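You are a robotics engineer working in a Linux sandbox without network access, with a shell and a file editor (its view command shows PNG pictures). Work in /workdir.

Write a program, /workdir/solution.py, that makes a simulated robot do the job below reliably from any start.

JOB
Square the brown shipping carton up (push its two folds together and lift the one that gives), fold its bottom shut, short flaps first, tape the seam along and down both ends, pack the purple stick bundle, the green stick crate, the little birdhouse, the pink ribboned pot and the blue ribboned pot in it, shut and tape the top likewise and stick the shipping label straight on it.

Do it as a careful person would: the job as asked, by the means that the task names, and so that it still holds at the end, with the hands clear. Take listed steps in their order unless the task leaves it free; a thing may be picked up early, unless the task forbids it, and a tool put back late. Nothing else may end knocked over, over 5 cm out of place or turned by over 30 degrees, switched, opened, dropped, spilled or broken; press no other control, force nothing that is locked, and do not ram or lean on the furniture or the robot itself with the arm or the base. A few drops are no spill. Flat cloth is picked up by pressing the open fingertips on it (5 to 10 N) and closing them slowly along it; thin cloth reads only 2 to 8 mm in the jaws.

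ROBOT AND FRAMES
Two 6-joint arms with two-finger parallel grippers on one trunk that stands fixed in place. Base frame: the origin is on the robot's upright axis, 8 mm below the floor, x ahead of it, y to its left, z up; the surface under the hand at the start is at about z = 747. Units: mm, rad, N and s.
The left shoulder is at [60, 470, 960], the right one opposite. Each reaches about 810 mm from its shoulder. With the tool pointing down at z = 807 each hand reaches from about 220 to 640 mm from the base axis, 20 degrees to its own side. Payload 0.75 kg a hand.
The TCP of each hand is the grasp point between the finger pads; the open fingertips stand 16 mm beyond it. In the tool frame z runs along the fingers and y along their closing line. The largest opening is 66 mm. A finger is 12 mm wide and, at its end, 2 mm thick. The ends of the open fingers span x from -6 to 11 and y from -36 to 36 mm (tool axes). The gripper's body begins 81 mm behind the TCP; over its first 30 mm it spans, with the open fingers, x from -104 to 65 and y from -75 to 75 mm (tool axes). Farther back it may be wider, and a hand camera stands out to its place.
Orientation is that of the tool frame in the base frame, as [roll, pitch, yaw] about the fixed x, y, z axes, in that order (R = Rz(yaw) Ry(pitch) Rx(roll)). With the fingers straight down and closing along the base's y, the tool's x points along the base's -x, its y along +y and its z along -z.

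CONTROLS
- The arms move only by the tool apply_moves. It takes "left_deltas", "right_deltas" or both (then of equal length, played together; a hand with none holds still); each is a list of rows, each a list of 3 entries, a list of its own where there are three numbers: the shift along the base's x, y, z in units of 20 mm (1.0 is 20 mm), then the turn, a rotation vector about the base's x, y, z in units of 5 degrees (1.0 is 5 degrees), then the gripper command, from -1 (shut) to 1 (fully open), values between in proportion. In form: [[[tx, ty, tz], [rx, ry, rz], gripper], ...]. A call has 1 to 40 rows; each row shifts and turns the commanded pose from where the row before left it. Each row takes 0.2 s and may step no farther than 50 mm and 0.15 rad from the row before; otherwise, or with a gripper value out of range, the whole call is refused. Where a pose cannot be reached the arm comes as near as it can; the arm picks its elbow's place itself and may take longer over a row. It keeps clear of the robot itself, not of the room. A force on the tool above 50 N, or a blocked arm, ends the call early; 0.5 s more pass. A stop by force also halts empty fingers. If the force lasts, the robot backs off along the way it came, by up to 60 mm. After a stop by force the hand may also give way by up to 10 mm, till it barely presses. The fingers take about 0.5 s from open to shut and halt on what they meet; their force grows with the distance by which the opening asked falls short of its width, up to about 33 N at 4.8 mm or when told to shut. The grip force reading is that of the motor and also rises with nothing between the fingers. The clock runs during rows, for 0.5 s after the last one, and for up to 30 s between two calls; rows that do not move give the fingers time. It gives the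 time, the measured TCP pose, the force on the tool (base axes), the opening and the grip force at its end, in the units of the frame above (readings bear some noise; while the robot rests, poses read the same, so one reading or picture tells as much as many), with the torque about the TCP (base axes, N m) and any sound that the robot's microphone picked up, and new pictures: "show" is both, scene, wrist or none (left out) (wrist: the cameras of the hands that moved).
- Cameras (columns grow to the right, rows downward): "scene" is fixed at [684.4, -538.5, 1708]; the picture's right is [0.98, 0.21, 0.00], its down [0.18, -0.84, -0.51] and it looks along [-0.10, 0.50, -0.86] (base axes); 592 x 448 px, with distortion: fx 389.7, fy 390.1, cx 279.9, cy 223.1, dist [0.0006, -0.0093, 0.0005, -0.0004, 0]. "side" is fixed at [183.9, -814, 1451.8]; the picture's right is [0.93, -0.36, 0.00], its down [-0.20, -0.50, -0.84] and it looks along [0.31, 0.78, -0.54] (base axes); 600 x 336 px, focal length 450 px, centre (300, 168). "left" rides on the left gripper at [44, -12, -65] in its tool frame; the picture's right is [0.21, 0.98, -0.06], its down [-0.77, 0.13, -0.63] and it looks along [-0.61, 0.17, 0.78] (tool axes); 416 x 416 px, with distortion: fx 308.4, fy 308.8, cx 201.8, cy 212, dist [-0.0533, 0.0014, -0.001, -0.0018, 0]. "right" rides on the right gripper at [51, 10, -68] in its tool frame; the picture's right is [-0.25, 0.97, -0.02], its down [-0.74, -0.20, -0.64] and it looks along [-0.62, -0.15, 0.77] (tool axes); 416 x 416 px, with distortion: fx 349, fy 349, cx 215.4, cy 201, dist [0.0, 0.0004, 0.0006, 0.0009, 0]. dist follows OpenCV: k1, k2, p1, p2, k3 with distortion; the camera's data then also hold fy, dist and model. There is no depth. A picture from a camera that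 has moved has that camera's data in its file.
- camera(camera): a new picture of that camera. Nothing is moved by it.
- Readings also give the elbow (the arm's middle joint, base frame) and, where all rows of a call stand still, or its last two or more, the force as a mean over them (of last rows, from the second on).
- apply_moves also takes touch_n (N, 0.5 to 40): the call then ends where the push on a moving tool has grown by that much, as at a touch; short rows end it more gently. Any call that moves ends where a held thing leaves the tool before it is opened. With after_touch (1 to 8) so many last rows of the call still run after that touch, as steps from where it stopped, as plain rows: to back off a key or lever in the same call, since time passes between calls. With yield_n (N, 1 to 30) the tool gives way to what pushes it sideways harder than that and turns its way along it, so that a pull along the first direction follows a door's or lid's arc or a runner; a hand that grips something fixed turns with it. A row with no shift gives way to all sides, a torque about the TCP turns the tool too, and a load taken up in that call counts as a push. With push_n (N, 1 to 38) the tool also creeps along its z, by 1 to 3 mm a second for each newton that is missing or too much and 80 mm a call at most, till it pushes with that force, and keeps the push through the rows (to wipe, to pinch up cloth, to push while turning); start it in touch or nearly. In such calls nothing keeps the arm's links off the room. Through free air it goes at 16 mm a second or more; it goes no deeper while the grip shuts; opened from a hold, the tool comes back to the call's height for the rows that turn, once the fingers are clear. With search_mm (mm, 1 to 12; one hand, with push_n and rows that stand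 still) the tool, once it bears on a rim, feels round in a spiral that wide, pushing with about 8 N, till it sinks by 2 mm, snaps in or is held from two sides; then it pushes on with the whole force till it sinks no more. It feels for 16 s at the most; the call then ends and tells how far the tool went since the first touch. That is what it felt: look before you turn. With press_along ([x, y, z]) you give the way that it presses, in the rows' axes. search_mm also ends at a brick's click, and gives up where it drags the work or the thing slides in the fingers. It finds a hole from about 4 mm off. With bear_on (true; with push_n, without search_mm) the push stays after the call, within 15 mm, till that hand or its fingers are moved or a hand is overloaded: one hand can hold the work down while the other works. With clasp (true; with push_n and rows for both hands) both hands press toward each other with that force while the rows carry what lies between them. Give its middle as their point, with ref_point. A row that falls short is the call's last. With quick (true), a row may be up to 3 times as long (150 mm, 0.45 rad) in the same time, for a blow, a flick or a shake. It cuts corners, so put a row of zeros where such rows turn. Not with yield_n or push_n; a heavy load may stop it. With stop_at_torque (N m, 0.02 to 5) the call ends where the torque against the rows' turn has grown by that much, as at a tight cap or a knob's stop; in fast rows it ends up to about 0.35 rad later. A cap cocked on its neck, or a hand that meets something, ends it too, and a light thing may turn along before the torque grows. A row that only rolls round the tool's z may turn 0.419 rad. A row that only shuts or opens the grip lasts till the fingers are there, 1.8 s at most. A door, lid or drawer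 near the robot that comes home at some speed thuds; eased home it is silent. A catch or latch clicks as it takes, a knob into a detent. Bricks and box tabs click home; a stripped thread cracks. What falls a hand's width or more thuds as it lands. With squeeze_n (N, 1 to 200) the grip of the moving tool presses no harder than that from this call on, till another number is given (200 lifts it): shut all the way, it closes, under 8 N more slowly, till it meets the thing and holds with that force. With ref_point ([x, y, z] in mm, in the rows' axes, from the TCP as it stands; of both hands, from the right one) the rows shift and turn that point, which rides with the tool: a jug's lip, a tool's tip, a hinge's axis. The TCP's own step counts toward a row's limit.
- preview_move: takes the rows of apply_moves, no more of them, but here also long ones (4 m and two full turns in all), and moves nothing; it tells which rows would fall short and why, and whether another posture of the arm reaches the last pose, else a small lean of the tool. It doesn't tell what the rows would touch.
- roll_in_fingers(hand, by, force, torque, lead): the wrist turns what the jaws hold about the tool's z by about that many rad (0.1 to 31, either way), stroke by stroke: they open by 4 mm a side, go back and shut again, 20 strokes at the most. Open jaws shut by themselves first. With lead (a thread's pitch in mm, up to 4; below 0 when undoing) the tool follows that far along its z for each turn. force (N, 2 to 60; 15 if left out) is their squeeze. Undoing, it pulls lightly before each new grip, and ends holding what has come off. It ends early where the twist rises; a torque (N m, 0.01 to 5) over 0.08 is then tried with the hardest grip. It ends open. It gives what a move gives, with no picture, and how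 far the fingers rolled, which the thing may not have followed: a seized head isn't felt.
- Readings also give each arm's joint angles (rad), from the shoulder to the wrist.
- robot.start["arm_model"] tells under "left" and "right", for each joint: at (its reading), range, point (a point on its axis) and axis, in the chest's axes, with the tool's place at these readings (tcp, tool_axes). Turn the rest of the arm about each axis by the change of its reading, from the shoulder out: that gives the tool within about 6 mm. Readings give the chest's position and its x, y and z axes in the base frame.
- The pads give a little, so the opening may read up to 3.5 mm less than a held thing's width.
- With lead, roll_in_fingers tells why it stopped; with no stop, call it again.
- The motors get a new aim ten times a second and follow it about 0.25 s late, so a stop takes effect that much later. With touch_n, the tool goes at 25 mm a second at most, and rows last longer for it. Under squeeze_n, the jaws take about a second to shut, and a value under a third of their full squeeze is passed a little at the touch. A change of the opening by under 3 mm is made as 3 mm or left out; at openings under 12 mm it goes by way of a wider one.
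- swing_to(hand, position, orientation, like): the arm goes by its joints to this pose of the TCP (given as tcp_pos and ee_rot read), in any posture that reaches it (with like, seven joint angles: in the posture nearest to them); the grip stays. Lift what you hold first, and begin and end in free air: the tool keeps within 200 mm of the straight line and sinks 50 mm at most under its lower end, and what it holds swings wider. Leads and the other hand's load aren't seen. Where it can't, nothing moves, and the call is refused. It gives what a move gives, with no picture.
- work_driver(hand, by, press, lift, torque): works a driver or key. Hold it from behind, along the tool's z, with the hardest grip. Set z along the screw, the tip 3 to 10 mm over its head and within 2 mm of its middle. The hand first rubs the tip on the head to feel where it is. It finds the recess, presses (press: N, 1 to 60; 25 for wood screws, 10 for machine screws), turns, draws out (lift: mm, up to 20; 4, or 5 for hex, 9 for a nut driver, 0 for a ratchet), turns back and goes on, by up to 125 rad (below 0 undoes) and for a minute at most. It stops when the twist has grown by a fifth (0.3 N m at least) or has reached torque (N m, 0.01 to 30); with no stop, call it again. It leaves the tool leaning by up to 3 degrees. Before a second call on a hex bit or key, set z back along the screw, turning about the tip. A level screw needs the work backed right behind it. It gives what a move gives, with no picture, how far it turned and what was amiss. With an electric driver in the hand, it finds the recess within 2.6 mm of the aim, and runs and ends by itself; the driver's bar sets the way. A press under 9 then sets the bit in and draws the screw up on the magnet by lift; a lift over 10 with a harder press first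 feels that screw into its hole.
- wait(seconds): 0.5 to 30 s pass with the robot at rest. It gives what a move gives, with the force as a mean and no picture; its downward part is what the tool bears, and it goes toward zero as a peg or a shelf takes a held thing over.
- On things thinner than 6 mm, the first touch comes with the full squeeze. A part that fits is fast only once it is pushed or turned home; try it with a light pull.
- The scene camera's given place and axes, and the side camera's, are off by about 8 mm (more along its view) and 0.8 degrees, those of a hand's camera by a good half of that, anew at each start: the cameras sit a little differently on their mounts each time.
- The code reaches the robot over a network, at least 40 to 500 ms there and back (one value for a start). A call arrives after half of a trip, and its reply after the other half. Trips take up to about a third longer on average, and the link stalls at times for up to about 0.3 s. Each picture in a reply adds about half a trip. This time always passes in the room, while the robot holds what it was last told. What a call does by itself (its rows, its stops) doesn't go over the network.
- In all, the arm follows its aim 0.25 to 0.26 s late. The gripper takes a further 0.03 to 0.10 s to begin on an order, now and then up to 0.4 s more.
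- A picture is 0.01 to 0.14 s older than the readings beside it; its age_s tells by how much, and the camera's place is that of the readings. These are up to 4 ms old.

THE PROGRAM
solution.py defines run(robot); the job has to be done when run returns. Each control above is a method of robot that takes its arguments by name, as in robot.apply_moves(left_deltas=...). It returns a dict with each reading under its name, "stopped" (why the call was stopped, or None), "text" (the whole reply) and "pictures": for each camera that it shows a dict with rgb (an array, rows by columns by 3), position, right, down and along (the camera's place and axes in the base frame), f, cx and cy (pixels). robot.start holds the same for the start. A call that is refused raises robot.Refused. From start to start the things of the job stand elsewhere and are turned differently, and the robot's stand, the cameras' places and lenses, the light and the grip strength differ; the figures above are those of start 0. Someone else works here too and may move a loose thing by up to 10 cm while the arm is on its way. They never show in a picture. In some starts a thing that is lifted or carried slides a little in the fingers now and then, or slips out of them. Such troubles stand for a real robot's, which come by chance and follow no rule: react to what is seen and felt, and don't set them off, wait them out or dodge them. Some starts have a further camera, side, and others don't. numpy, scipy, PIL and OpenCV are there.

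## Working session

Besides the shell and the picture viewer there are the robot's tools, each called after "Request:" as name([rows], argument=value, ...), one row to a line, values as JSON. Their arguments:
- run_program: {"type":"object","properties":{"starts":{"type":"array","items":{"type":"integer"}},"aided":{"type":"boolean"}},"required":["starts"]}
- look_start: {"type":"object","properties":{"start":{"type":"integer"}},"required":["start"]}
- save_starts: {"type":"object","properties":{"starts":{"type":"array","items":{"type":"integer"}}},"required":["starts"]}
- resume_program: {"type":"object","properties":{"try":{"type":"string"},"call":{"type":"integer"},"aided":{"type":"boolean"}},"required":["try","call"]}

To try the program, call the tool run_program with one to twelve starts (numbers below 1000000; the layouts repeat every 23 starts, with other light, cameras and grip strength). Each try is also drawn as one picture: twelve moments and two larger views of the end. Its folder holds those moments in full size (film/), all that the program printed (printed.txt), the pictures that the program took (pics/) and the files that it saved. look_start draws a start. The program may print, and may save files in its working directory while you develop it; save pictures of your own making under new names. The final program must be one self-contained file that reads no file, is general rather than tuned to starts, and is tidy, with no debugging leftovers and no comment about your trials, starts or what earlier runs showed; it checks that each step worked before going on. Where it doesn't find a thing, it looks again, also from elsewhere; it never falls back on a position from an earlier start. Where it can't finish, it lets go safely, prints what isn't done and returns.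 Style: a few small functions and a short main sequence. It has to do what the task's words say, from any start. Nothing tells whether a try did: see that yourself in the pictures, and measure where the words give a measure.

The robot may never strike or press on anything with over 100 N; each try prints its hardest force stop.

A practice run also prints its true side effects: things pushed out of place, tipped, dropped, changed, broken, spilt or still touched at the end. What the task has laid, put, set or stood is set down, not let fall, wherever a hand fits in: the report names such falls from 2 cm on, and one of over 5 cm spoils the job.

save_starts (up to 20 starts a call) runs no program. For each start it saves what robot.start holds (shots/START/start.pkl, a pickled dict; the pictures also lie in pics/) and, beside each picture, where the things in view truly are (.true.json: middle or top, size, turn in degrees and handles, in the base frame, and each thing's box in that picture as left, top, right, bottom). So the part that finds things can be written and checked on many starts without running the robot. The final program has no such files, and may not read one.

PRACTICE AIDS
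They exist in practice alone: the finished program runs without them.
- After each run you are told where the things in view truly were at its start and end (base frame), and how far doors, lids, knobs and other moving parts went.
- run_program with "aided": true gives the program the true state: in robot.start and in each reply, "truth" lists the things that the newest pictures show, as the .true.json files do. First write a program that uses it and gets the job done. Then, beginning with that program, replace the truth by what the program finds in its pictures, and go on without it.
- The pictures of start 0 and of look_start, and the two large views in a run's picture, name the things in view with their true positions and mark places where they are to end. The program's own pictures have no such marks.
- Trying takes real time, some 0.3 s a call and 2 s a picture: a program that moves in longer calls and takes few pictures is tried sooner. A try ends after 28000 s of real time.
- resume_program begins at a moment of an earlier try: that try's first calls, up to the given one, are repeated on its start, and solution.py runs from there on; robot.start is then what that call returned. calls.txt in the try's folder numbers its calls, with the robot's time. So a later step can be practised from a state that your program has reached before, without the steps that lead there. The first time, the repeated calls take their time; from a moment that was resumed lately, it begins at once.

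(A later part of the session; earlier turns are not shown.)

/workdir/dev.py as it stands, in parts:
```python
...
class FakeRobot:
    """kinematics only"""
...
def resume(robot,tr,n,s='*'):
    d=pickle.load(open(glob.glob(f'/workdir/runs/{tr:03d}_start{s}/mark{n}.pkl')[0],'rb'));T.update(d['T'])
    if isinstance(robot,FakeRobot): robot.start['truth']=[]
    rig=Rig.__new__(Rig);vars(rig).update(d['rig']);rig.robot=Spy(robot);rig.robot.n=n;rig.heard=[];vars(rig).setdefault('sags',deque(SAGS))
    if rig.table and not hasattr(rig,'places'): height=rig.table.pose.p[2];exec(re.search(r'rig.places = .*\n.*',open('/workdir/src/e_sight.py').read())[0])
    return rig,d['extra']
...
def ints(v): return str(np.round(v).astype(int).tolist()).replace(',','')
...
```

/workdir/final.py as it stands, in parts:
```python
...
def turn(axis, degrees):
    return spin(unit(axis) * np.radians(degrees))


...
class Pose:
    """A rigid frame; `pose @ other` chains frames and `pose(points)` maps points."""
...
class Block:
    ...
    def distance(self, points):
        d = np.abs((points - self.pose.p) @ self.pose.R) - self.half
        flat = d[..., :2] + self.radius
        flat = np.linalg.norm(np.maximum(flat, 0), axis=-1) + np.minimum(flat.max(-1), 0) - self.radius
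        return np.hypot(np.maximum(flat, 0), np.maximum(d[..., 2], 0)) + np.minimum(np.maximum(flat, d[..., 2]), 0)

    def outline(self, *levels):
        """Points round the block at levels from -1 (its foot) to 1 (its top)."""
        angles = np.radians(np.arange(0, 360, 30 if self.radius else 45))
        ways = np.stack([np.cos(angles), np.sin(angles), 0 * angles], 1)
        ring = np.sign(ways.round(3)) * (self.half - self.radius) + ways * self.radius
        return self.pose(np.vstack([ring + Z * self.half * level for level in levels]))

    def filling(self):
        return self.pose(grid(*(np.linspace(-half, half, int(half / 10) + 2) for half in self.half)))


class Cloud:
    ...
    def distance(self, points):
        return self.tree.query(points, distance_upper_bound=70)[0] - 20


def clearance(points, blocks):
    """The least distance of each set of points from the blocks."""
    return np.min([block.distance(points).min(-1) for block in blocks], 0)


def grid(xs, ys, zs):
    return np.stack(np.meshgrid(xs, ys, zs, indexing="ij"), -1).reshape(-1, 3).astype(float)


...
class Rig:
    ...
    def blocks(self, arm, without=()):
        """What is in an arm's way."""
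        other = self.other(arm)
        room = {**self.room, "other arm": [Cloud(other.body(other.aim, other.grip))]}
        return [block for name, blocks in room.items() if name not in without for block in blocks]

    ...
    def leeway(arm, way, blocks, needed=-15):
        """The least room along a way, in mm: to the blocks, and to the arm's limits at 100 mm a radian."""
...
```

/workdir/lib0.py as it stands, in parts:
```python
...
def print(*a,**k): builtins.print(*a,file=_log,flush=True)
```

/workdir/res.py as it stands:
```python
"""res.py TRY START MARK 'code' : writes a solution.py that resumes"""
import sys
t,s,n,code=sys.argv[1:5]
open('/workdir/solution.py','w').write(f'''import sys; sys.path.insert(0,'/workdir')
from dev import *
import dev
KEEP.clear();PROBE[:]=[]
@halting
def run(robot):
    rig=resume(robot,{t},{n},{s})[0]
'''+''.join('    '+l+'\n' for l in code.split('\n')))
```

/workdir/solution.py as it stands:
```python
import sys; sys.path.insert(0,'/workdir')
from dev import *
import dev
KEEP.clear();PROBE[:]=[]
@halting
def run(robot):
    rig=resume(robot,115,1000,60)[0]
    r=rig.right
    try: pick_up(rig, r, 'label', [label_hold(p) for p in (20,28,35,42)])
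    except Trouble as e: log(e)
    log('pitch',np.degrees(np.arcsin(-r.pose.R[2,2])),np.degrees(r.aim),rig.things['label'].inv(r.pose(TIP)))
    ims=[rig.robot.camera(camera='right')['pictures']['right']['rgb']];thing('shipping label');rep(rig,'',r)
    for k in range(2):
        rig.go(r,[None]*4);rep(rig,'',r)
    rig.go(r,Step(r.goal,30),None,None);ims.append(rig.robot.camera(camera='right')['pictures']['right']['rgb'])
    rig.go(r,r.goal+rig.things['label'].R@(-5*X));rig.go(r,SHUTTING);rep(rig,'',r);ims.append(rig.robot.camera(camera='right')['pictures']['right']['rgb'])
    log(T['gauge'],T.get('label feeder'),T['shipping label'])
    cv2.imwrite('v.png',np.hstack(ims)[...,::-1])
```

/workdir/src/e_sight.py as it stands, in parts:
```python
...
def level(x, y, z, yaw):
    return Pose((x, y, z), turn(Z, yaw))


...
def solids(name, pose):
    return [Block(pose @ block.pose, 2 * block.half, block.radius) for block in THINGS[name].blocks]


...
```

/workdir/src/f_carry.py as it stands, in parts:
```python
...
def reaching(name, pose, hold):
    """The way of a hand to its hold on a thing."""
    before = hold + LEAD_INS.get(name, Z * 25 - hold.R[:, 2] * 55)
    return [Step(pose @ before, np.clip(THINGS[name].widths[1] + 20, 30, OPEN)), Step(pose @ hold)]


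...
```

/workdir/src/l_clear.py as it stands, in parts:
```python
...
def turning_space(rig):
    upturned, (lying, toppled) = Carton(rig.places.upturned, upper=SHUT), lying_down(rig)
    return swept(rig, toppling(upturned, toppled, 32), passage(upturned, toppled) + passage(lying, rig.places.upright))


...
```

View /workdir/runs/115_start63/film.png

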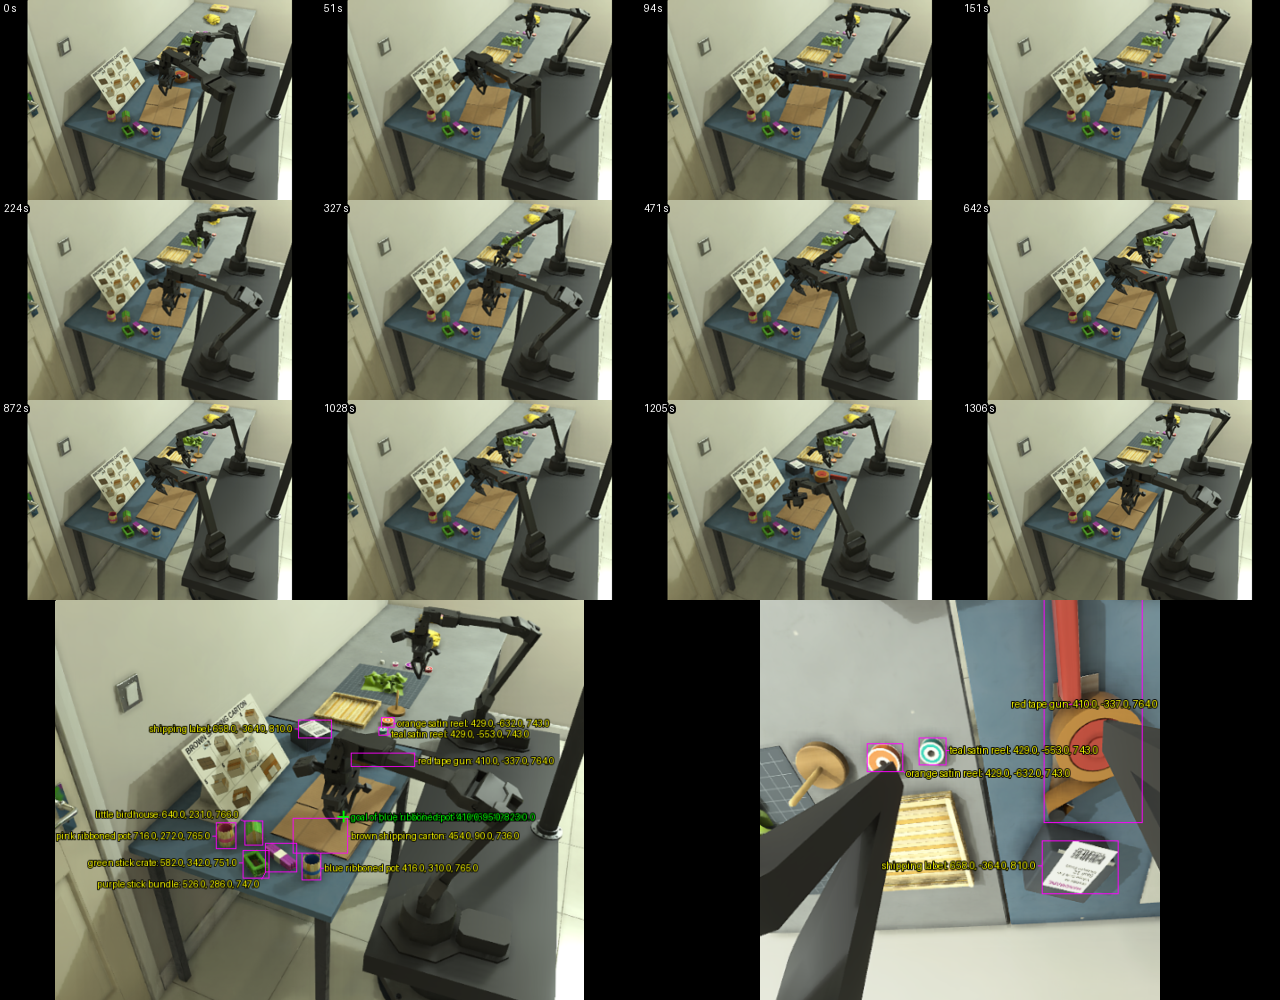

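```bash
cd /workdir && grep -n -A4 "^def apart" src/*.py; python3 res.py 115 63 207 "goal=rig.flat_place
def plan(flat): return {arm: drawing(rig, arm, (30, 130 * arm.side - 85, 2 * CARD), flat, goal) for arm in rig.arms}
ways=approach(rig,'flat carton',plan)
def st(t): rep(rig,t);state(rig,t,'scene')
st('before');log([np.degrees(np.arccos(-a.pose.R[2,2])) for a in rig.arms])
rig.move({a:w[0] for a,w in ways.items()},speed=50);st('press')
rig.move({a:w[1] for a,w in ways.items()},speed=50);st('drawn')
for f in (3,6,9):
    rig.move({a:Step(a.goal,None,-7*Z+f*unit((w[1][-1].to.p-w[0][-1].to.p))) for a,w in ways.items()},speed=50);st('ff%d'%f)
rig.move({a:w[2] for a,w in ways.items()},speed=50);st('lifted')"
```

```text
src/a_arm.py:87:def apart(a, b):
src/a_arm.py-88-    """How far two poses differ, in mm at a hand's width from their origins."""
src/a_arm.py-89-    return np.linalg.norm(a.p - b.p) + 50 * np.linalg.norm(a.R - b.R)
src/a_arm.py-90-
src/a_arm.py-91-
```

Request:
resume_program(try="115_start63", call=207, aided=true)

```text
start 63: the program ran to its end; ended at 467 s after 28 calls; force stops 0; side effects: none; picture: runs/117_start63/film.png
truly, at the start (base frame, mm): brown shipping carton middle [445.0, 88.0, 736.0], turned -83.0 degrees; purple stick bundle middle [526.0, 286.0, 747.0], turned 154.0 degrees; brown shipping carton inside top [400.0, 82.0, 823.0], turned -83.0 degrees; green stick crate middle [582.0, 342.0, 751.0], turned 142.0 degrees; little birdhouse middle [645.0, 234.0, 766.0], turned 29.0 degrees; pink ribboned pot middle [732.0, 263.0, 765.0], turned 120.0 degrees; blue ribboned pot middle [416.0, 310.0, 765.0], turned 159.0 degrees; shipping label middle [658.0, -364.0, 810.0], turned -120.0 degrees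; brown shipping carton back bottom flap middle [372.0, -92.0, 746.0], turned to 0.0 degrees (shut 90.0, open 0.0); brown shipping carton front bottom flap middle [351.0, 76.0, 736.0], turned to 0.0 degrees (shut 90.0, open 0.0); brown shipping carton left bottom flap middle [351.0, 112.0, 743.0], turned to 0.0 degrees (shut 90.0, open 0.0); brown shipping carton back wall middle [465.0, -81.0, 746.0], turned to 178.0 degrees (shut 90.0, open 0.0); brown shipping carton left wall middle [440.0, 123.0, 743.0], turned to 2.0 degrees (shut 90.0, open 0.0); brown shipping carton back top flap middle [558.0, -70.0, 746.0], turned to 0.0 degrees (shut 90.0, open 0.0); brown shipping carton front top flap middle [538.0, 99.0, 736.0], turned to 0.0 degrees (shut 90.0, open 0.0); brown shipping carton left top flap middle [530.0, 134.0, 743.0], turned to 0.0 degrees (shut 90.0, open 0.0)
truly, at the end (base frame, mm): brown shipping carton middle [457.0, 86.0, 736.0], turned -90.0 degrees; purple stick bundle middle [526.0, 286.0, 747.0], turned 154.0 degrees; brown shipping carton inside top [412.0, 85.0, 823.0], turned -90.0 degrees; green stick crate middle [582.0, 342.0, 751.0], turned 142.0 degrees; little birdhouse middle [640.0, 231.0, 766.0], turned 30.0 degrees; pink ribboned pot middle [716.0, 272.0, 765.0], turned 119.0 degrees; blue ribboned pot middle [416.0, 310.0, 765.0], turned 159.0 degrees; shipping label middle [658.0, -364.0, 810.0], turned -120.0 degrees; brown shipping carton left wall middle [456.0, 121.0, 743.0], turned to 2.0 degrees (shut 90.0, open 0.0); brown shipping carton back wall middle [458.0, -84.0, 746.0], turned to 178.0 degrees (shut 90.0, open 0.0); brown shipping carton left top flap middle [546.0, 122.0, 743.0], turned to 0.3 degrees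 (shut 90.0, open 0.0); brown shipping carton back bottom flap middle [364.0, -85.0, 746.0], turned to 0.0 degrees (shut 90.0, open 0.0); brown shipping carton front top flap middle [550.0, 86.0, 736.0], turned to 0.0 degrees (shut 90.0, open 0.0); brown shipping carton left bottom flap middle [366.0, 120.0, 743.0], turned to 0.0 degrees (shut 90.0, open 0.0); brown shipping carton back top flap middle [552.0, -83.0, 746.0], turned to 0.0 degrees (shut 90.0, open 0.0); brown shipping carton front bottom flap middle [363.0, 85.0, 736.0], turned to 0.0 degrees (shut 90.0, open 0.0)
truly, parts that move: brown shipping carton back bottom flap turns from 90 (shut) to 0 (open) degrees: 0 at the start, 0 to 0 on the way, 0 at the end; brown shipping carton front bottom flap turns from 90 (shut) to 0 (open) degrees: 0 at the start, 0 to 0 on the way, 0 at the end; brown shipping carton left bottom flap turns from 90 (shut) to 0 (open) degrees: 0 at the start, 0 to 0 on the way, 0 at the end; brown shipping carton back wall turns from 90 (shut) to 0 (open) degrees: 178 at the start, 178 to 178 on the way, 178 at the end; brown shipping carton left wall turns from 90 (shut) to 0 (open) degrees: 2 at the start, 2 to 2 on the way, 2 at the end; brown shipping carton back top flap turns from 90 (shut) to 0 (open) degrees: 0 at the start, 0 to 0 on the way, 0 at the end; brown shipping carton front top flap turns from 90 (shut) to 0 (open) degrees: 0 at the start, 0 to 0 on the way, 0 at the end; brown shipping carton left top flap turns from 90 (shut) to 0 (open) degrees: 0 at the start, 0 to 0.3 on the way, 0.3 at the end
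```

```bash
cd /workdir && cut -c1-150 runs/117_start63/log.txt
```

```text
216 saw flat carton [439 89 737] 9 1.00 err [-6 -4]
   222 before left [461.1 137.9 796.3] err [-0.4  0.   1.1] dq [-0.1 -0.  -0.2  0.2  0.4  0.1] w 50.0 F [7.4, -6.2, -5.5]
   222 before right [ 499.8 -118.4  795.2] err [-0.5  0.8  0. ] dq [ 0.1 -0.1  0.3  0.1 -0.3 -0.3] w 49.6 F [-7.0, -5.5, 3.4]
## 223 before [445, 88, 736] -83.0 0  bbf=0 fbf=0 lbf=0 rbf=-0? btf=0 ftf=0 ltf=0 rtf=-0? bw=178 lw=2 rw=2?
[np.float64(0.29293316749994935), np.float64(0.2068007003181479)]
   224 press left [461.5 137.9 761.9] err [-0.   0.   1.7] dq [-0.1 -0.4  0.4  0.3 -0.3  0.2] w 50.0 F [-11.2, 10.7, 17.2]
   224 press right [ 499.3 -117.3  764.8] err [-1.   1.9  4.7] dq [ 0.2 -0.6  0.3  0.1  0.  -0.4] w 49.6 F [10.4, 6.9, 19.4]
## 225 press [444, 88, 736] -83.0 0  bbf=0 fbf=0 lbf=0 rbf=-0? btf=0 ftf=0 ltf=0 rtf=-0? bw=178 lw=2 rw=2?
   226 drawn left [476.9 130.8 761.8] err [-5.  -3.4  1.6] dq [-0.6 -0.2 -0.  -0.2  0.7 -0.5] w 50.4 F [-18.6, 10.6, 12.8]
   226 drawn right [ 438.3 -123.5  765.5] err [ 5.6 -2.4  5.3] dq [-0.6 -0.7  0.1 -0.1 -0.3  0.1] w 49.2 F [14.7, 7.1, 0.0]
## 227 drawn [451, 87, 736] -87.0 0  bbf=0 fbf=0 lbf=0 rbf=-0? btf=0 ftf=0 ltf=0 rtf=-0? bw=178 lw=2 rw=2?
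   228 ff3 left [479.4 130.2 762. ] err [-2.6 -4.   1.8] dq [-0.4  0.1 -0.6 -0.2  0.8  0.4] w 50.4 F [-6.5, -0.9, 13.9]
   228 ff3 right [ 436.4 -122.7  765.5] err [ 3.6 -1.6  5.3] dq [-0.3 -0.8  0.4 -0.3 -0.4  0.6] w 48.8 F [16.8, 7.3, 0.9]
## 229 ff3 [452, 87, 736] -87.0 0  bbf=0 fbf=0 lbf=0 rbf=-0? btf=0 ftf=0 ltf=0 rtf=-0? bw=178 lw=2 rw=2?
   230 ff6 left [484.2 131.9 762.2] err [ 2.2 -2.3  2.1] dq [ 0.   0.2 -0.9 -0.2  0.4  0.4] w 50.4 F [-14.5, 7.9, 7.4]
   230 ff6 right [ 431.4 -121.6  764.7] err [-1.3 -0.5  4.6] dq [ 0.  -0.9  0.9  0.1 -0.3  0.5] w 48.8 F [14.1, 7.4, 2.5]
## 231 ff6 [456, 86, 736] -89.0 0  bbf=0 fbf=0 lbf=0 rbf=-0? btf=0 ftf=0 ltf=0 rtf=-0? bw=178 lw=2 rw=2?
   232 ff9 left [486.6 133.6 762.2] err [ 4.6 -0.6  2.1] dq [ 0.2  0.2 -0.9  0.   0.2  0.4] w 51.2 F [-12.8, 4.1, 11.3]
   232 ff9 right [ 427.2 -118.6  765.8] err [-5.6  2.5  5.6] dq [ 0.6 -1.1  0.9  0.1  0.1  0.6] w 49.2 F [10.6, 4.8, 1.6]
## 233 ff9 [456, 86, 736] -90.0 0  bbf=0 fbf=0 lbf=0 rbf=-0? btf=0 ftf=0 ltf=0 rtf=-0? bw=178 lw=2 rw=2?
   234 lifted left [485.4 136.5 795. ] err [ 3.4  2.3 -0.2] dq [ 0.4  0.3 -0.6  0.2  0.3  0.6] w 50.0 F [-1.4, 0.6, -8.1]
   234 lifted right [ 429.9 -119.1  795.1] err [-2.9  2.  -0.1] dq [ 0.3 -0.   0.1  0.2  0.1  0.2] w 49.6 F [-2.3, -1.4, -7.5]
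## 235 lifted [457, 86, 736] -90.0 0  bbf=0 fbf=0 lbf=0 rbf=-0? btf=0 ftf=0 ltf=0 rtf=-0? bw=178 lw=2 rw=2?
```

```bash
cd /workdir && cat > an37.py <<'E'
import sys,os
from dev import *
import dev
os.makedirs('/tmp/dry',exist_ok=True);os.chdir('/tmp/dry')
for s,n in ((61,384),(66,411)):
    rig=resume(FakeRobot(s%23),115,n,s)[0];name='tape gun';space=turning_space(rig);near=rig.gun_home
    print(s,list(rig.room),ints(near.p),near.yaw,rig.right.held)
    others=rig.blocks(rig.left,(name,'table','other arm'));out=[]
    for dx,dy,a in grid(range(-140,80,10),range(-180,-20,10),range(-50,70,10)):
        pose=level(*near.p+(dx,dy,0),a);b=solids(name,pose)
        if rig.table.distance(b[0].outline(0)).max()>-10: continue
        c1=clearance(np.vstack([k.filling() for k in b]),others)
        if c1<-5: continue
        c2=clearance(space,b)
        if c2<0: continue
        lw=[rig.leeway(rig.right,reaching(name,pose,GUN_GRIP@Pose(R=turn(Z,k))),rig.blocks(rig.right,(name,'other arm'))) for k in(-10,0,10)]
        out.append((min(c1-8,c2-20,min(lw)+2),ints(pose.p),a,round(c1),round(c2),ints(np.clip(lw,-99,99))))
    out.sort(reverse=True);print(len(out),*out[:8],sep='\n')
    p=rig.things[name];print('last place',ints(p.p),p.yaw,clearance(space,solids(name,p)))
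E
python3 an37.py; sed -n 100,174p src/g_square.py
```

```text
61 ['table', 'stand', 'board', 'label', 'purple stick bundle', 'green stick crate', 'little birdhouse', 'pink ribboned pot', 'blue ribboned pot', 'carton'] [452 -237 773] 2.1354057316275474 tape gun
33
(np.float64(-3.553352896033413), '[522 -317 773]', np.float64(10.0), 20, 18, '[-6 -3 1]')
(np.float64(-4.777700623054063), '[522 -327 773]', np.float64(20.0), 17, 17, '[-4 -2 -7]')
(np.float64(-5.311110075981622), '[512 -317 773]', np.float64(10.0), 26, 15, '[-6 -2 1]')
(np.float64(-5.3134707874269225), '[512 -327 773]', np.float64(20.0), 17, 15, '[1 -2 -6]')
(np.float64(-5.737010606625609), '[522 -307 773]', np.float64(10.0), 13, 15, '[-8 -1 1]')
(np.float64(-6.2232344321358255), '[522 -317 773]', np.float64(20.0), 7, 16, '[-8 -4 -5]')
(np.float64(-7.320426335664493), '[512 -317 773]', np.float64(20.0), 8, 13, '[-9 -4 -4]')
(np.float64(-7.753677122759157), '[502 -317 773]', np.float64(10.0), 29, 12, '[-7 -2 1]')
last place [480 -284 773] -9.126346204188913 -9.17662606568538
66 ['table', 'stand', 'board', 'label', 'purple stick bundle', 'green stick crate', 'little birdhouse', 'pink ribboned pot', 'blue ribboned pot', 'carton'] [426 -251 779] 36.96610279329279 tape gun
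38
(np.float64(-5.311173433583605), '[486 -341 779]', np.float64(-10.0), 24, 15, '[1 1 1]')
(np.float64(-5.3134707874269225), '[496 -331 779]', np.float64(0.0), 20, 15, '[-6 1 1]')
(np.float64(-6.217219733509953), '[496 -341 779]', np.float64(0.0), 21, 15, '[-8 1 1]')
(np.float64(-7.117300286917725), '[496 -331 779]', np.float64(-10.0), 13, 13, '[1 1 1]')
(np.float64(-7.602038169379236), '[496 -341 779]', np.float64(10.0), 19, 15, '[0 -10 1]')
(np.float64(-8.313450436971095), '[486 -341 779]', np.float64(0.0), 31, 12, '[-8 1 1]')
(np.float64(-9.111401298650335), '[496 -321 779]', np.float64(0.0), 19, 11, '[-4 1 1]')
(np.float64(-9.338742181631325), '[486 -351 779]', np.float64(10.0), 32, 13, '[1 -11 1]')
last place [425 -307 779] 2.9126996243702377 -27.179751762599608
    return [pose + Z * (lowest(end) + 22 - lowest(pose)) for pose in poses] + [end + -Z * 2]


def upending(box, place, slant, along, roll):
    """The way of a hand that takes the lying carton by its uppermost flap, stands it at a place and leaves."""
    grip = box.pose.inv @ box.flap(BACK, -8) @ placed(TIP, vec(0, along, 52), turn(X, slant) @ axes(-Z, y=X * roll))
    before, after = (pose @ grip @ Pose(-Z * 60) for pose in (box.pose, place))
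    return [[Step(before, 50), box.pose @ grip, SHUTTING], [pose @ grip for pose in carried(box, place)],
            [None, 50, 50, 50, after]]


def carry_carton(rig, arm, way, end):
    expect(arm.width > 1, "the fingers missed the carton's flap")
    arm.held, rig.bound_for = "carton", end
    rig.go(arm, way, speed=70, rate=25)
    arm.held, rig.carton, rig.room["carton"] = None, end, end.bulk()


def place_for(rig, box):
    return rig.places.upright if box.lower.any() else rig.places.upturned


def stand_up(rig, leaving=()):
    """Stands the lying carton at its place; the right hand, if it holds it, leaves by this way."""
    left, right = rig.arms
    box = rig.carton
    if box.pose.R[2, 2] > 0.5:
        return
    place = place_for(rig, box)
    take, carry, leave = way = rig.choose(left, (upending(box, place, *style) for style in product((-15, -30, 0, -45), (60, 30), ROLLS)),
                                          ["carton"], 10)
    reach_carton(rig, {left: way})
    rig.go(left, take, speed=60);log(rig.robot.n,'flap',left.width)
    rig.go(right, leaving, speed=50)
    park(rig, right)
    carry_carton(rig, left, carry, box.but(pose=place, shear=box.shear / 2))
    rig.go(left, leave, speed=70)
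    see_carton(rig, rig.carton, rig.arms, (box.shear != 0, 1, 1, 1, 1))


def toppling(box, place, pitch):
    """The way of a hand that takes the upturned carton by the end of a flap it stands on, lays it down and leaves."""
    grip = placed(TIP, vec(-HALF_WIDTH, -91, 24 - FLAP_END), turn(X, -pitch) @ axes(Y, y=-X))
    return [[Step(box.pose @ (grip + vec(0, -55, 110)), 30), box.pose @ (grip + -Y * 50)],
            [Step(box.pose @ grip, None, box.pose.R @ Y * 3), SHUTTING, box.pose @ grip],
            [pose @ grip for pose in carried(box, place)],
            [Step(place @ (grip + -X * 6), 16), None, None, place @ (grip + vec(-6, -65, 15))]]


def lying_down(rig):
    """The carton on its side, open toward the robot, and its pose there as seen from its other end."""
    return Carton(rig.places.lying, lower=SHUT), rig.places.lying @ Pose(R=turn(Y, 180))


def lay_down(rig):
    """Lays the upturned carton on its side with the right hand; returns the way by which that hand can leave it."""
    left, right = rig.arms
    box, (lying, toppled) = rig.carton, lying_down(rig)
    bear, lift = rig.choose(left, (pressing(box.pose((-60, 30, LID)), 30, 22, box.pose.yaw + 90, *style)
                                   for style in product((30, 15), ROLLS)), ["carton", "other arm"])
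    near, take, lay, leave = rig.choose(right, (toppling(box, toppled, pitch) for pitch in (32, 38, 26)),
                                        ["carton", "table", "other arm"], 10)
    reach_carton(rig, {right: [near, take, lay, leave], left: [bear, lift]})
    rig.go(left, bear, speed=60)
    rig.go(right, near)
    rig.settle(right)
    braced(rig, right, take, speed=35);log(rig.robot.n,'topple',right.width)
    rig.go(left, lift)
    park(rig, left)
    carry_carton(rig, right, lay, lying)
    return leave


def turn_over(rig):
    stand_up(rig, () if rig.carton.lower.any() else lay_down(rig))
```

```bash
cd /workdir && awk '/== mark [0-9]+ 6/{f=1} f' runs/115_start67/log.txt | cut -c1-190 | head -70
```

```text
== mark 887 6 packing it 380s clock 1656
897 near 0.91
920 box [381 -52 796] moved [1 -3] -1 shear 0 [-10 -35 -8 -40] 0.96 4
     true bbf=90 lbf=90 fbf=90 rbf=90 btf=-6 ltf=-37 ftf=-10 rtf=-40 bw=91 walls off [2 0 -1] [-1 3 -1] [1 2 -1] [0 1 -1]
   unsettled 926 left [3 1 -1] [1 2 0 -3 -2] [1 -2 0 1 2] [-1 -2 0 -2 -7] [3 2 0 1 -2]
930 near 0.94
   pinch 2.3 2.5
943 box [384 -52 796] moved [6 -4] 0 shear 0 [-9 54 -7 95] 0.96 2
     true bbf=90 lbf=90 fbf=90 rbf=90 btf=-6 ltf=50 ftf=-11 rtf=95 bw=91 walls off [5 0 -1] [2 4 -1] [4 0 -1] [3 2 -1]
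985 box [394 -46 796] moved [10 5] 9 shear 0 [90 90 90 90] 0.98 2
     true bbf=90 lbf=90 fbf=90 rbf=90 btf=90 ltf=90 ftf=90 rtf=90 bw=91 walls off [2 -1 -1] [-1 1 -1] [1 0 -1]
990 saw tape gun [424 -439 772] 53 0.76 err [-3 0]
   lag [-1.  -0.6  0.2]
993 grip tape gun right 21.8
!! STOP call 994 stopped in row 9 (right hand): the held thing left the tool; the commanded pose is now the measured one
lost at [-4 -5 98]
TROUBLE the tape gun slipped from the fingers ['run_tape77', 'take_gun31', 'hoist130', 'go69', 'move56', 'play37', 'lose46']
== mark 995 trouble
1010 box [395 -46 796] moved [1 0] -0 shear 0 [90 90 90 90] 0.98 2
     true bbf=90 lbf=90 fbf=90 rbf=90 btf=88 ltf=90 ftf=88 rtf=90 bw=91 walls off [2 -2 -1] [-1 1 -1] [1 -1 -1]
1014 saw tape gun [378 -350 772] 102 0.70 err [-39 136]
1017 saw+ tape gun [413 -485 772] 43 0.88 err [-4 0]
1021 saw tape gun [413 -486 772] 43 0.76 err [-4 0]
   lag [-1.1 -2.1  1. ]
1026 grip tape gun right 21.8
      gun True centre [-1 0 -7] dip -4 swing 0
  ~ 1036 heard: rip
  ~ 1037 heard: rip
   roller [-4 -133 -9]
   roller [-6 -43 14]
TROUBLE no tape comes off the roll ['run_tape80', 'lay_tape57', 'expect_tape46', 'expect23']
== mark 1043 trouble
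  ~ 1045 heard: snap
1053 saw tape gun [416 -487 772] 43 0.73 err [-5 1]
1061 box [394 -49 796] moved [-1 -2] -1 shear 0 [90 90 90 90] 0.98 2
     true bbf=90 lbf=90 fbf=90 rbf=90 btf=90 ltf=90 ftf=90 rtf=90 bw=91 walls off [1 -2 -1] [-1 1 -1] [0 -1 -1]
1067 saw tape gun [416 -487 772] 43 0.78 err [-4 1]
   lag [-0.9 -3.3  2.4]
1075 grip tape gun right 21.8
      gun True centre [0 0 -5] dip -2 swing -0
  ~ 1085 heard: rip
   roller [-1 -112 -3]
   roller [-15 -45 -6]
TROUBLE no tape comes off the roll ['run_tape80', 'lay_tape57', 'expect_tape46', 'expect23']
== mark 1092 trouble
  ~ 1093 heard: snap
1102 saw tape gun [418 -488 772] 44 0.77 err [-4 0]
1112 box [319 6 796] moved [-75 54] -0 shear 0 [90 90 90 90] 0.97 2
     true bbf=90 lbf=90 fbf=90 rbf=90 btf=90 ltf=90 ftf=90 rtf=90 bw=91 walls off [-1 -1 -1] [-2 1 -1] [0 2 -1]
1116 saw tape gun [418 -488 772] 44 0.77 err [-4 0]
   lag [-2.6 -2.1  1.8]
1124 grip tape gun right 21.8
      gun True centre [1 1 -10] dip 2 swing 1
   roller [-12 -127 -8]
   roller [-13 -123 -8]
   roller [-11 -117 0]
TROUBLE no tape comes off the roll ['run_tape79', 'lay_tape57', 'expect_tape46', 'expect23']
== mark 1148 trouble
1162 saw tape gun [420 -486 772] 46 0.75 err [-5 0]
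TROUBLE no tape comes off the roll ['seal11', 'tape_seam92', 'persist58', 'run_tape79', 'lay_tape57', 'expect_tape46', 'expect23']
== mark 1165 trouble
1196 box [317 45 796] moved [-2 39] 13 shear 0 [90 90 88 90] 0.97 4
     true bbf=90 lbf=90 fbf=90 rbf=90 btf=90 ltf=90 ftf=90 rtf=90 bw=92 walls off [1 1 -1] [-2 2 -1] [0 1 -1] [0 2 -1]
1203 saw tape gun [421 -486 772] 46 0.75 err [-4 0]
   lag [-1.4 -1.7  3.4]
1210 grip tape gun right 21.8
      gun True centre [4 1 -3] dip 1 swing 0
  ~ 1220 heard: rip
  ~ 1221 heard: rip
   roller [1 -135 -12]
```

```bash
cd /workdir && cat src/j_pack.py src/h_fold.py; grep -B8 -A8 TROUBLE runs/115_start68/log.txt | cut -c1-200
```

```text
# ---------------------------------------------------------------- packing

Berth = namedtuple("Berth", "arm tilt pose room points")
FLOOR = -RIM + CARD / 2


def berths(rig, box, name, gone):
    """Where in the carton a good could be set down, by which arm and with which tilt of the hand."""
    block, found = THINGS[name].blocks[0], []
    spots = grid(np.linspace(-48, 48, 9), np.linspace(-84, 84, 15), (FLOOR,))
    lining = box.but(pose=Pose()).lining()
    for arm, tilt in product(rig.arms, TILTS):
        leeway = access(rig, arm, name, rig.things[name], tilt, rig.blocks(arm, (name, "other arm", *gone))) + 7
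        grip = holding(name, tilt)
        shape = np.vstack([block.outline(-0.5), grip(hand_points(2 * block.half[1] + 12))])
        lowest = shape[np.argsort(shape[:, 2])[:70]]
        for R in [turn(Z, yaw) for yaw in range(0, 360, 15)] if leeway > 2 else ():
            wrists = box.pose(spots + R @ grip(-Z * HAND)) + Z * 100 - arm.mount
            room = np.minimum((REACH - np.linalg.norm(wrists, axis=1)) * 0.7, leeway)
            room = np.minimum(room, clearance(spots[:, None] + shape @ R.T, lining))
            found += [Berth(arm, tilt, Pose(spots[k], R), room[k], spots[k] + lowest @ R.T)
                      for k in np.flatnonzero(room > 2)]
    return found


def arranged(options, placed_last, gap, chance):
    """A berth for each good in turn such that all keep this gap, or None."""
    left = {}
    for name, spots in options.items():
        room = clearance(np.array([spot.points for spot in spots]), placed_last) if placed_last else [gap] * len(spots)
        left[name] = [spot for spot, space in zip(spots, room) if min(space, spot.room) >= gap]
        if not left[name]:
            return None
    if not left:
        return {}
    name = next(iter(left))
    spots = left.pop(name)
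    for k in chance.permutation(len(spots))[:3 + len(left)]:
        rest = arranged(left, solids(name, spots[k].pose), gap, chance)
        if rest is not None:
            return {name: spots[k], **rest}
    return None


def stowage(rig, box):
    """The roomiest berths for the goods on the table, beside those that are packed."""
    names = [name for name in GOODS if name not in rig.packed]
    options = {name: berths(rig, box, name, names[:k]) for k, name in enumerate(names)}
    packed = [block for item in rig.packed.items() for block in solids(*item)]
    for gap in np.arange(12, 1, -0.5) if all(options.values()) else ():
        plan = arranged(options, packed, gap, np.random.default_rng(int(2 * gap)))
        if plan is not None:
            log('stowage',gap,*[f'{b.arm.name[0]}{b.tilt}{ints([*b.pose.p[:2],b.pose.yaw])}' for b in plan.values()])
            return plan
    raise Trouble("the goods find no room in the carton")


def stow(rig, name, berth):
    arm = berth.arm
    pick_up(rig, arm, name, holds(name, berth.tilt))
    hoist(rig, arm)
    down = rig.carton.pose @ berth.pose @ holding(name, berth.tilt)
    above = down + Z * 185 + 40 * unit((arm.mount - down.p) * (X + Y))
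    rig.travel({arm: [above, down + Z * 100, down]})
    rig.go(arm, down + Z * 100)
    rig.settle(arm)
    rig.go(arm, down + Z * 15, speed=80)
    rig.packed[name] = rig.carton.pose.inv @ lower(rig, arm, down, 12)
    rig.go(arm, down + Z * 100, above, speed=80);stowed_log(rig,arm,name)


def spread_flaps(rig):
    """Bends the flaps outward, out of the hands' way."""
    for sides, slants in (((LEFT, RIGHT), SLANTS), ((BACK, FRONT), (38, 45))):
        if rig.carton.upper[list(sides)].max() > SPREAD + 15:
            bend_flaps(rig, sides, spreading, slants, SPREAD)


def pack(rig):
    spread_flaps(rig)
    for name in GOODS:
        if name not in rig.packed:
            see(rig, name)
    for name, berth in stowage(rig, rig.carton).items():
        park(rig, rig.other(berth.arm))
        stow(rig, name, berth)
        see_carton(rig, rig.carton, rig.arms)


# ---------------------------------------------------------------- folding the flaps

SLANTS, SPREAD = (0, 15, -15, 30, -30), -38


def on_flap(box, side, roll, angle, opening, lean=0, force=0, slant=0, along=0, reach=66):
    """A step with the outer fingertip on a flap; the hand leans outward, and is slanted along the hinge."""
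    flap = box.flap(side, angle)
    R = box.wall(side).R @ turn(Y, lean) @ turn(X, -slant) @ axes(-Z, y=X * roll)
    finger = pad(roll, max(opening, CARD)) + X * roll * np.clip(slant / 6, -6, 6)
    return Step(placed(finger, flap((CARD / 2, along, reach)), R), opening, -flap.R[:, 0] * force)


def shifted(step, shift, opening=None):
    return Step(step.to + shift, step.grip if opening is None else opening)


def astride(box, side, step, opening):
    """The steps that set open jaws over a flap's edge and bring it to a step made for an upright flap."""
    away = box.flap(side, box.upper[side])(Z * 80) - box.flap(side, 0)(Z * 80)
    return [shifted(step, shift, opening) for shift in (away + Z * 45, away * (1, 1, 1.6), away * (0.5, 0.5, 1.3), 0)]


def spreading(box, side, slant, roll):
    """The way of a hand that bends a flap outward from within."""
    def push(angle, force):
        flap = box.flap(side, angle)
        R = box.wall(side).R @ turn(X, -slant) @ axes(-Z, y=X * roll)
        return Step(placed(pad(roll, CARD), flap((-CARD / 2, 0, 66)), R), 0, flap.R[:, 0] * force)

    first, last = push(box.upper[side] + 16, 0), push(-25, 0)
    return [[shifted(first, Z * 60), first, push(0, 1), push(-20, 2), push(-40, 3), push(-60, 3), push(-80, 4)],
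            [push(-55, 1), last, shifted(last, Z * 70)]]


def gathering(box, side, slant, roll):
    """The way of a hand that stands a spread flap up again, leaning out just enough for its neighbours."""
    upright = on_flap(box, side, roll, 0, 0, slant=slant)
    return [[astride(box, side, upright, 45), on_flap(box, side, roll, 8, 45, 0, 3, slant)],
            [shifted(upright, 0, 45), shifted(upright, Z * 50, 45)]]


def tucking(found, box, side, slant, roll):
    """The way of a hand that pinches a short flap, squares the tube at its place, folds the flap in and leaves."""
    rows = [(0, 0, 0, 0), (15, 0, 0, 0), (17, 30, 0, 2), (28, 34, 3, 3), (45, 34, 10, 4), (65, 26, 20, 5),
            (85, 16, 27, 5), (103, 16, 25, 6), (95, 16, 25, 5), (70, 16, 20, 0)]
    *tuck, ease = [on_flap(box, side, roll, *row, np.interp(row[0], (25, 85), (slant, 0))) for row in rows]
    return [[astride(found, side, on_flap(found, side, roll, 0, 0, slant=slant), 45), SHUTTING], tuck,
            [ease, shifted(on_flap(box, side, roll, 50, 16, 20, 0, slant), Z * 62)]]


def closing_back(box, slant):
    """The way of a hand that holds the left flap down with one finger while its jaws bend the back flap over it,
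    and then shuts that flap until its open jaws stand across the seam, a fingertip on each long flap."""
    def fork(angle, opening, reach, force=0):
        grip = placed(TIP, vec(0, 86, reach), turn(X, -slant) @ axes(-Z, y=X))
        return Step(box.flap(BACK, angle) @ grip, opening, -Z * force)

    def push(angle, reach, lean=0, force=0, opening=OPEN):
        return on_flap(box, BACK, 1, angle, opening, lean, force, GRIPPING_SLANT if angle == 90 else slant, 62, reach)

    shut = [push(8, 62), [push(angle, 66 - angle / 8, 6, 3 + angle / 12) for angle in (25, 45, 60, 75, 88)], push(90, 54, 0, 24)]
    if is_tucked(box):
        return [shifted(shut[0], Z * 50), shut]
    return [[fork(0, 56, 108), fork(0, 56, 50), fork(0, 56, 5, 5), fork(0, 14, 5, 5),
             fork(22, 11, 6, 5), fork(38, 11, 14, 5), fork(54, 6, 15, 5)],
            [push(15, 12, -20, 0, 20), push(5, 14), shut]]


def is_tucked(box):
    """Tells whether the short flaps lie under a long one that has been shut and has sprung back."""
    return min(*box.upper[[LEFT, RIGHT]], box.upper[[BACK, FRONT]].max()) > 35


def closing_front(box, roll):
    """The way of a hand that pushes the front flap shut, opposite the other hand, bears on it and leaves."""
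    def push(angle, force):
        return on_flap(box, FRONT, roll, angle, 0, 35, force, 25, -22, 62)

    shut = [push(angle, np.interp(angle, (-5, 15, 90), (0, 4.5, 10))) for angle in np.linspace(box.upper[FRONT] - 17, 90, 8)]
    return [[shifted(shut[0], box.pose.R @ (-25, 0, 50)), *shut, push(90, 18)], [push(90, 0), shifted(push(90, 0), Z * 80)]]


def approach_flaps(rig, sides, make, slants=SLANTS):
    """Brings each hand to the start of a way for its flap; returns the legs of both ways in pairs."""
    ways = {arm: rig.choose(arm, (make(side, *style) for style in product(slants, ROLLS)), ("carton", "other arm"))
            for arm, side in zip(rig.arms, sides)}
    reach_carton(rig, ways)
    return zip(*ways.values())


def bend_flaps(rig, sides, make, slants, angle):
    """Works two opposite flaps, after which they should rest at about this angle."""
    box = rig.carton
    rig.bound_for = box.but(upper=np.where(np.isin(range(4), sides), angle, box.upper))
    for leg in approach_flaps(rig, sides, partial(make, box), slants):
        rig.both(leg, speed=70)
    park(rig, *rig.arms)
    see_carton(rig, rig.bound_for, rig.arms)


def tuck_in(rig):
    """Folds the short flaps in with the carton at its place; returns the way by which the right hand can leave its flap."""
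    if rig.carton.upper[[BACK, FRONT]].max() > 8:
        bend_flaps(rig, (BACK, FRONT), spreading, (38, 45), SPREAD)
    if rig.carton.upper[[BACK, FRONT]].min() < -22:
        bend_flaps(rig, (BACK, FRONT), gathering, (35, 45), -10)
    box = rig.carton.but(pose=place_for(rig, rig.carton), shear=0)
    rig.bound_for = box.but(upper=(47, 55, 47, 55))
    pinch, tuck, (leave_left, leave_right) = approach_flaps(rig, (LEFT, RIGHT), partial(tucking, rig.carton, box))
    rig.both(pinch, speed=60);log('   pinch',rig.left.width,rig.right.width)
    expect(min(arm.width for arm in rig.arms) > 1, "the fingers missed a short flap")
    rig.both(tuck, speed=60);probe(rig,'tucked')
    rig.go(rig.left, leave_left)
    see_carton(rig, box.but(upper=box.upper * (1, 0, 1, 0) + (0, 55, 0, 95)), [rig.left], (0, 1, 1, 1, 0))
    expect(rig.carton.upper[LEFT] > 25, "the short flaps are not folded in")
    return leave_right


def fold_shut(rig):
    """Folds the upper flaps shut, the short ones first; the left hand stays on the seam."""
    left, right = rig.arms
    leave_flap = () if is_tucked(rig.carton) else tuck_in(rig)
    box = rig.carton
    fork, shut_back = back = rig.choose(left, (closing_back(box, slant) for slant in (58, 64, 52, 68, 48)), ("carton", "other arm"), 22)
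    rig.travel({left: back})
    rig.go(left, fork, speed=60);probe(rig,'fork')
    rig.go(right, leave_flap)
    shut_front, leave = front = rig.choose(right, (closing_front(box, roll) for roll in ROLLS), ("carton",))
    rig.travel({right: front})
    braced(rig, right, shut_front, speed=60);probe(rig,'front')
    expect(apart(right.pose, right.goal) < 25, "the front flap jams")
    braced(rig, left, shut_back, speed=60)
    rig.go(right, leave);probe(rig,'shut')
    see_shut(rig, [right])


def see_shut(rig, arms):
    views = see_carton(rig, rig.carton.but(upper=SHUT), arms, (0, 1, 0, 1, 0))
    expect(rig.carton.upper.min() > 75, "the long flaps are not shut")
    return views
   stowed True [-2 -1 31] tilt 0
755 box [376 -43 794] moved [0 0] 0 shear 0 [-41 -37 -41 -40] 0.96 4
     true bbf=90 lbf=90 fbf=90 rbf=90 lsr=7 btf=-40 ltf=-38 ftf=-41 rtf=-40 bw=92 walls off [0 0 0] [-3 2 0] [-3 -1 0] [0 3 0]
760 saw pink ribboned pot [436 298 742] -1 0.92 err [-1 0]
   closer 0.90 [ 0.6 -0. ]
   lag [-0.5 -1.9  0.3] centred 1.8
776 grip pink ribboned pot left 48.0
   unsettled 787 left [1 -1 4] [0 5 -11 -1 -3] [-2 5 -9 2 1] [0 0 5 1 -4] [1 0 -7 -3 5]
TROUBLE the left arm cannot reach [388. -78. 977.] ['pack88', 'stow71', 'go69', 'move55', 'leg270']
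== mark 791 trouble
817 box [376 -43 794] moved [0 0] 0 shear 0 [-41 -38 -41 -40] 0.96 4
     true bbf=90 lbf=90 fbf=90 rbf=90 lsr=7 btf=-40 ltf=-38 ftf=-41 rtf=-40 bw=92 walls off [0 0 0] [-3 2 0] [-3 -1 0] [0 3 0]
   unsettled 822 left [-2 -1 -2] [2 -1 1 1 -8] [-2 1 -4 1 2] [2 2 1 -3 -1] [-2 1 2 0 3]
824 saw+ blue ribboned pot [661 206 742] 0 0.97 err [0 -1]
stowage 10.5 l-30[-48 48 165]
   unsettled 831 left [0 -2 3] [-2 0 -5 0 3] [0 1 6 0 -6] [1 1 -1 1 -1] [-2 0 -5 0 3]
833 saw blue ribboned pot [663 207 742] 1 0.94 err [2 0]
```

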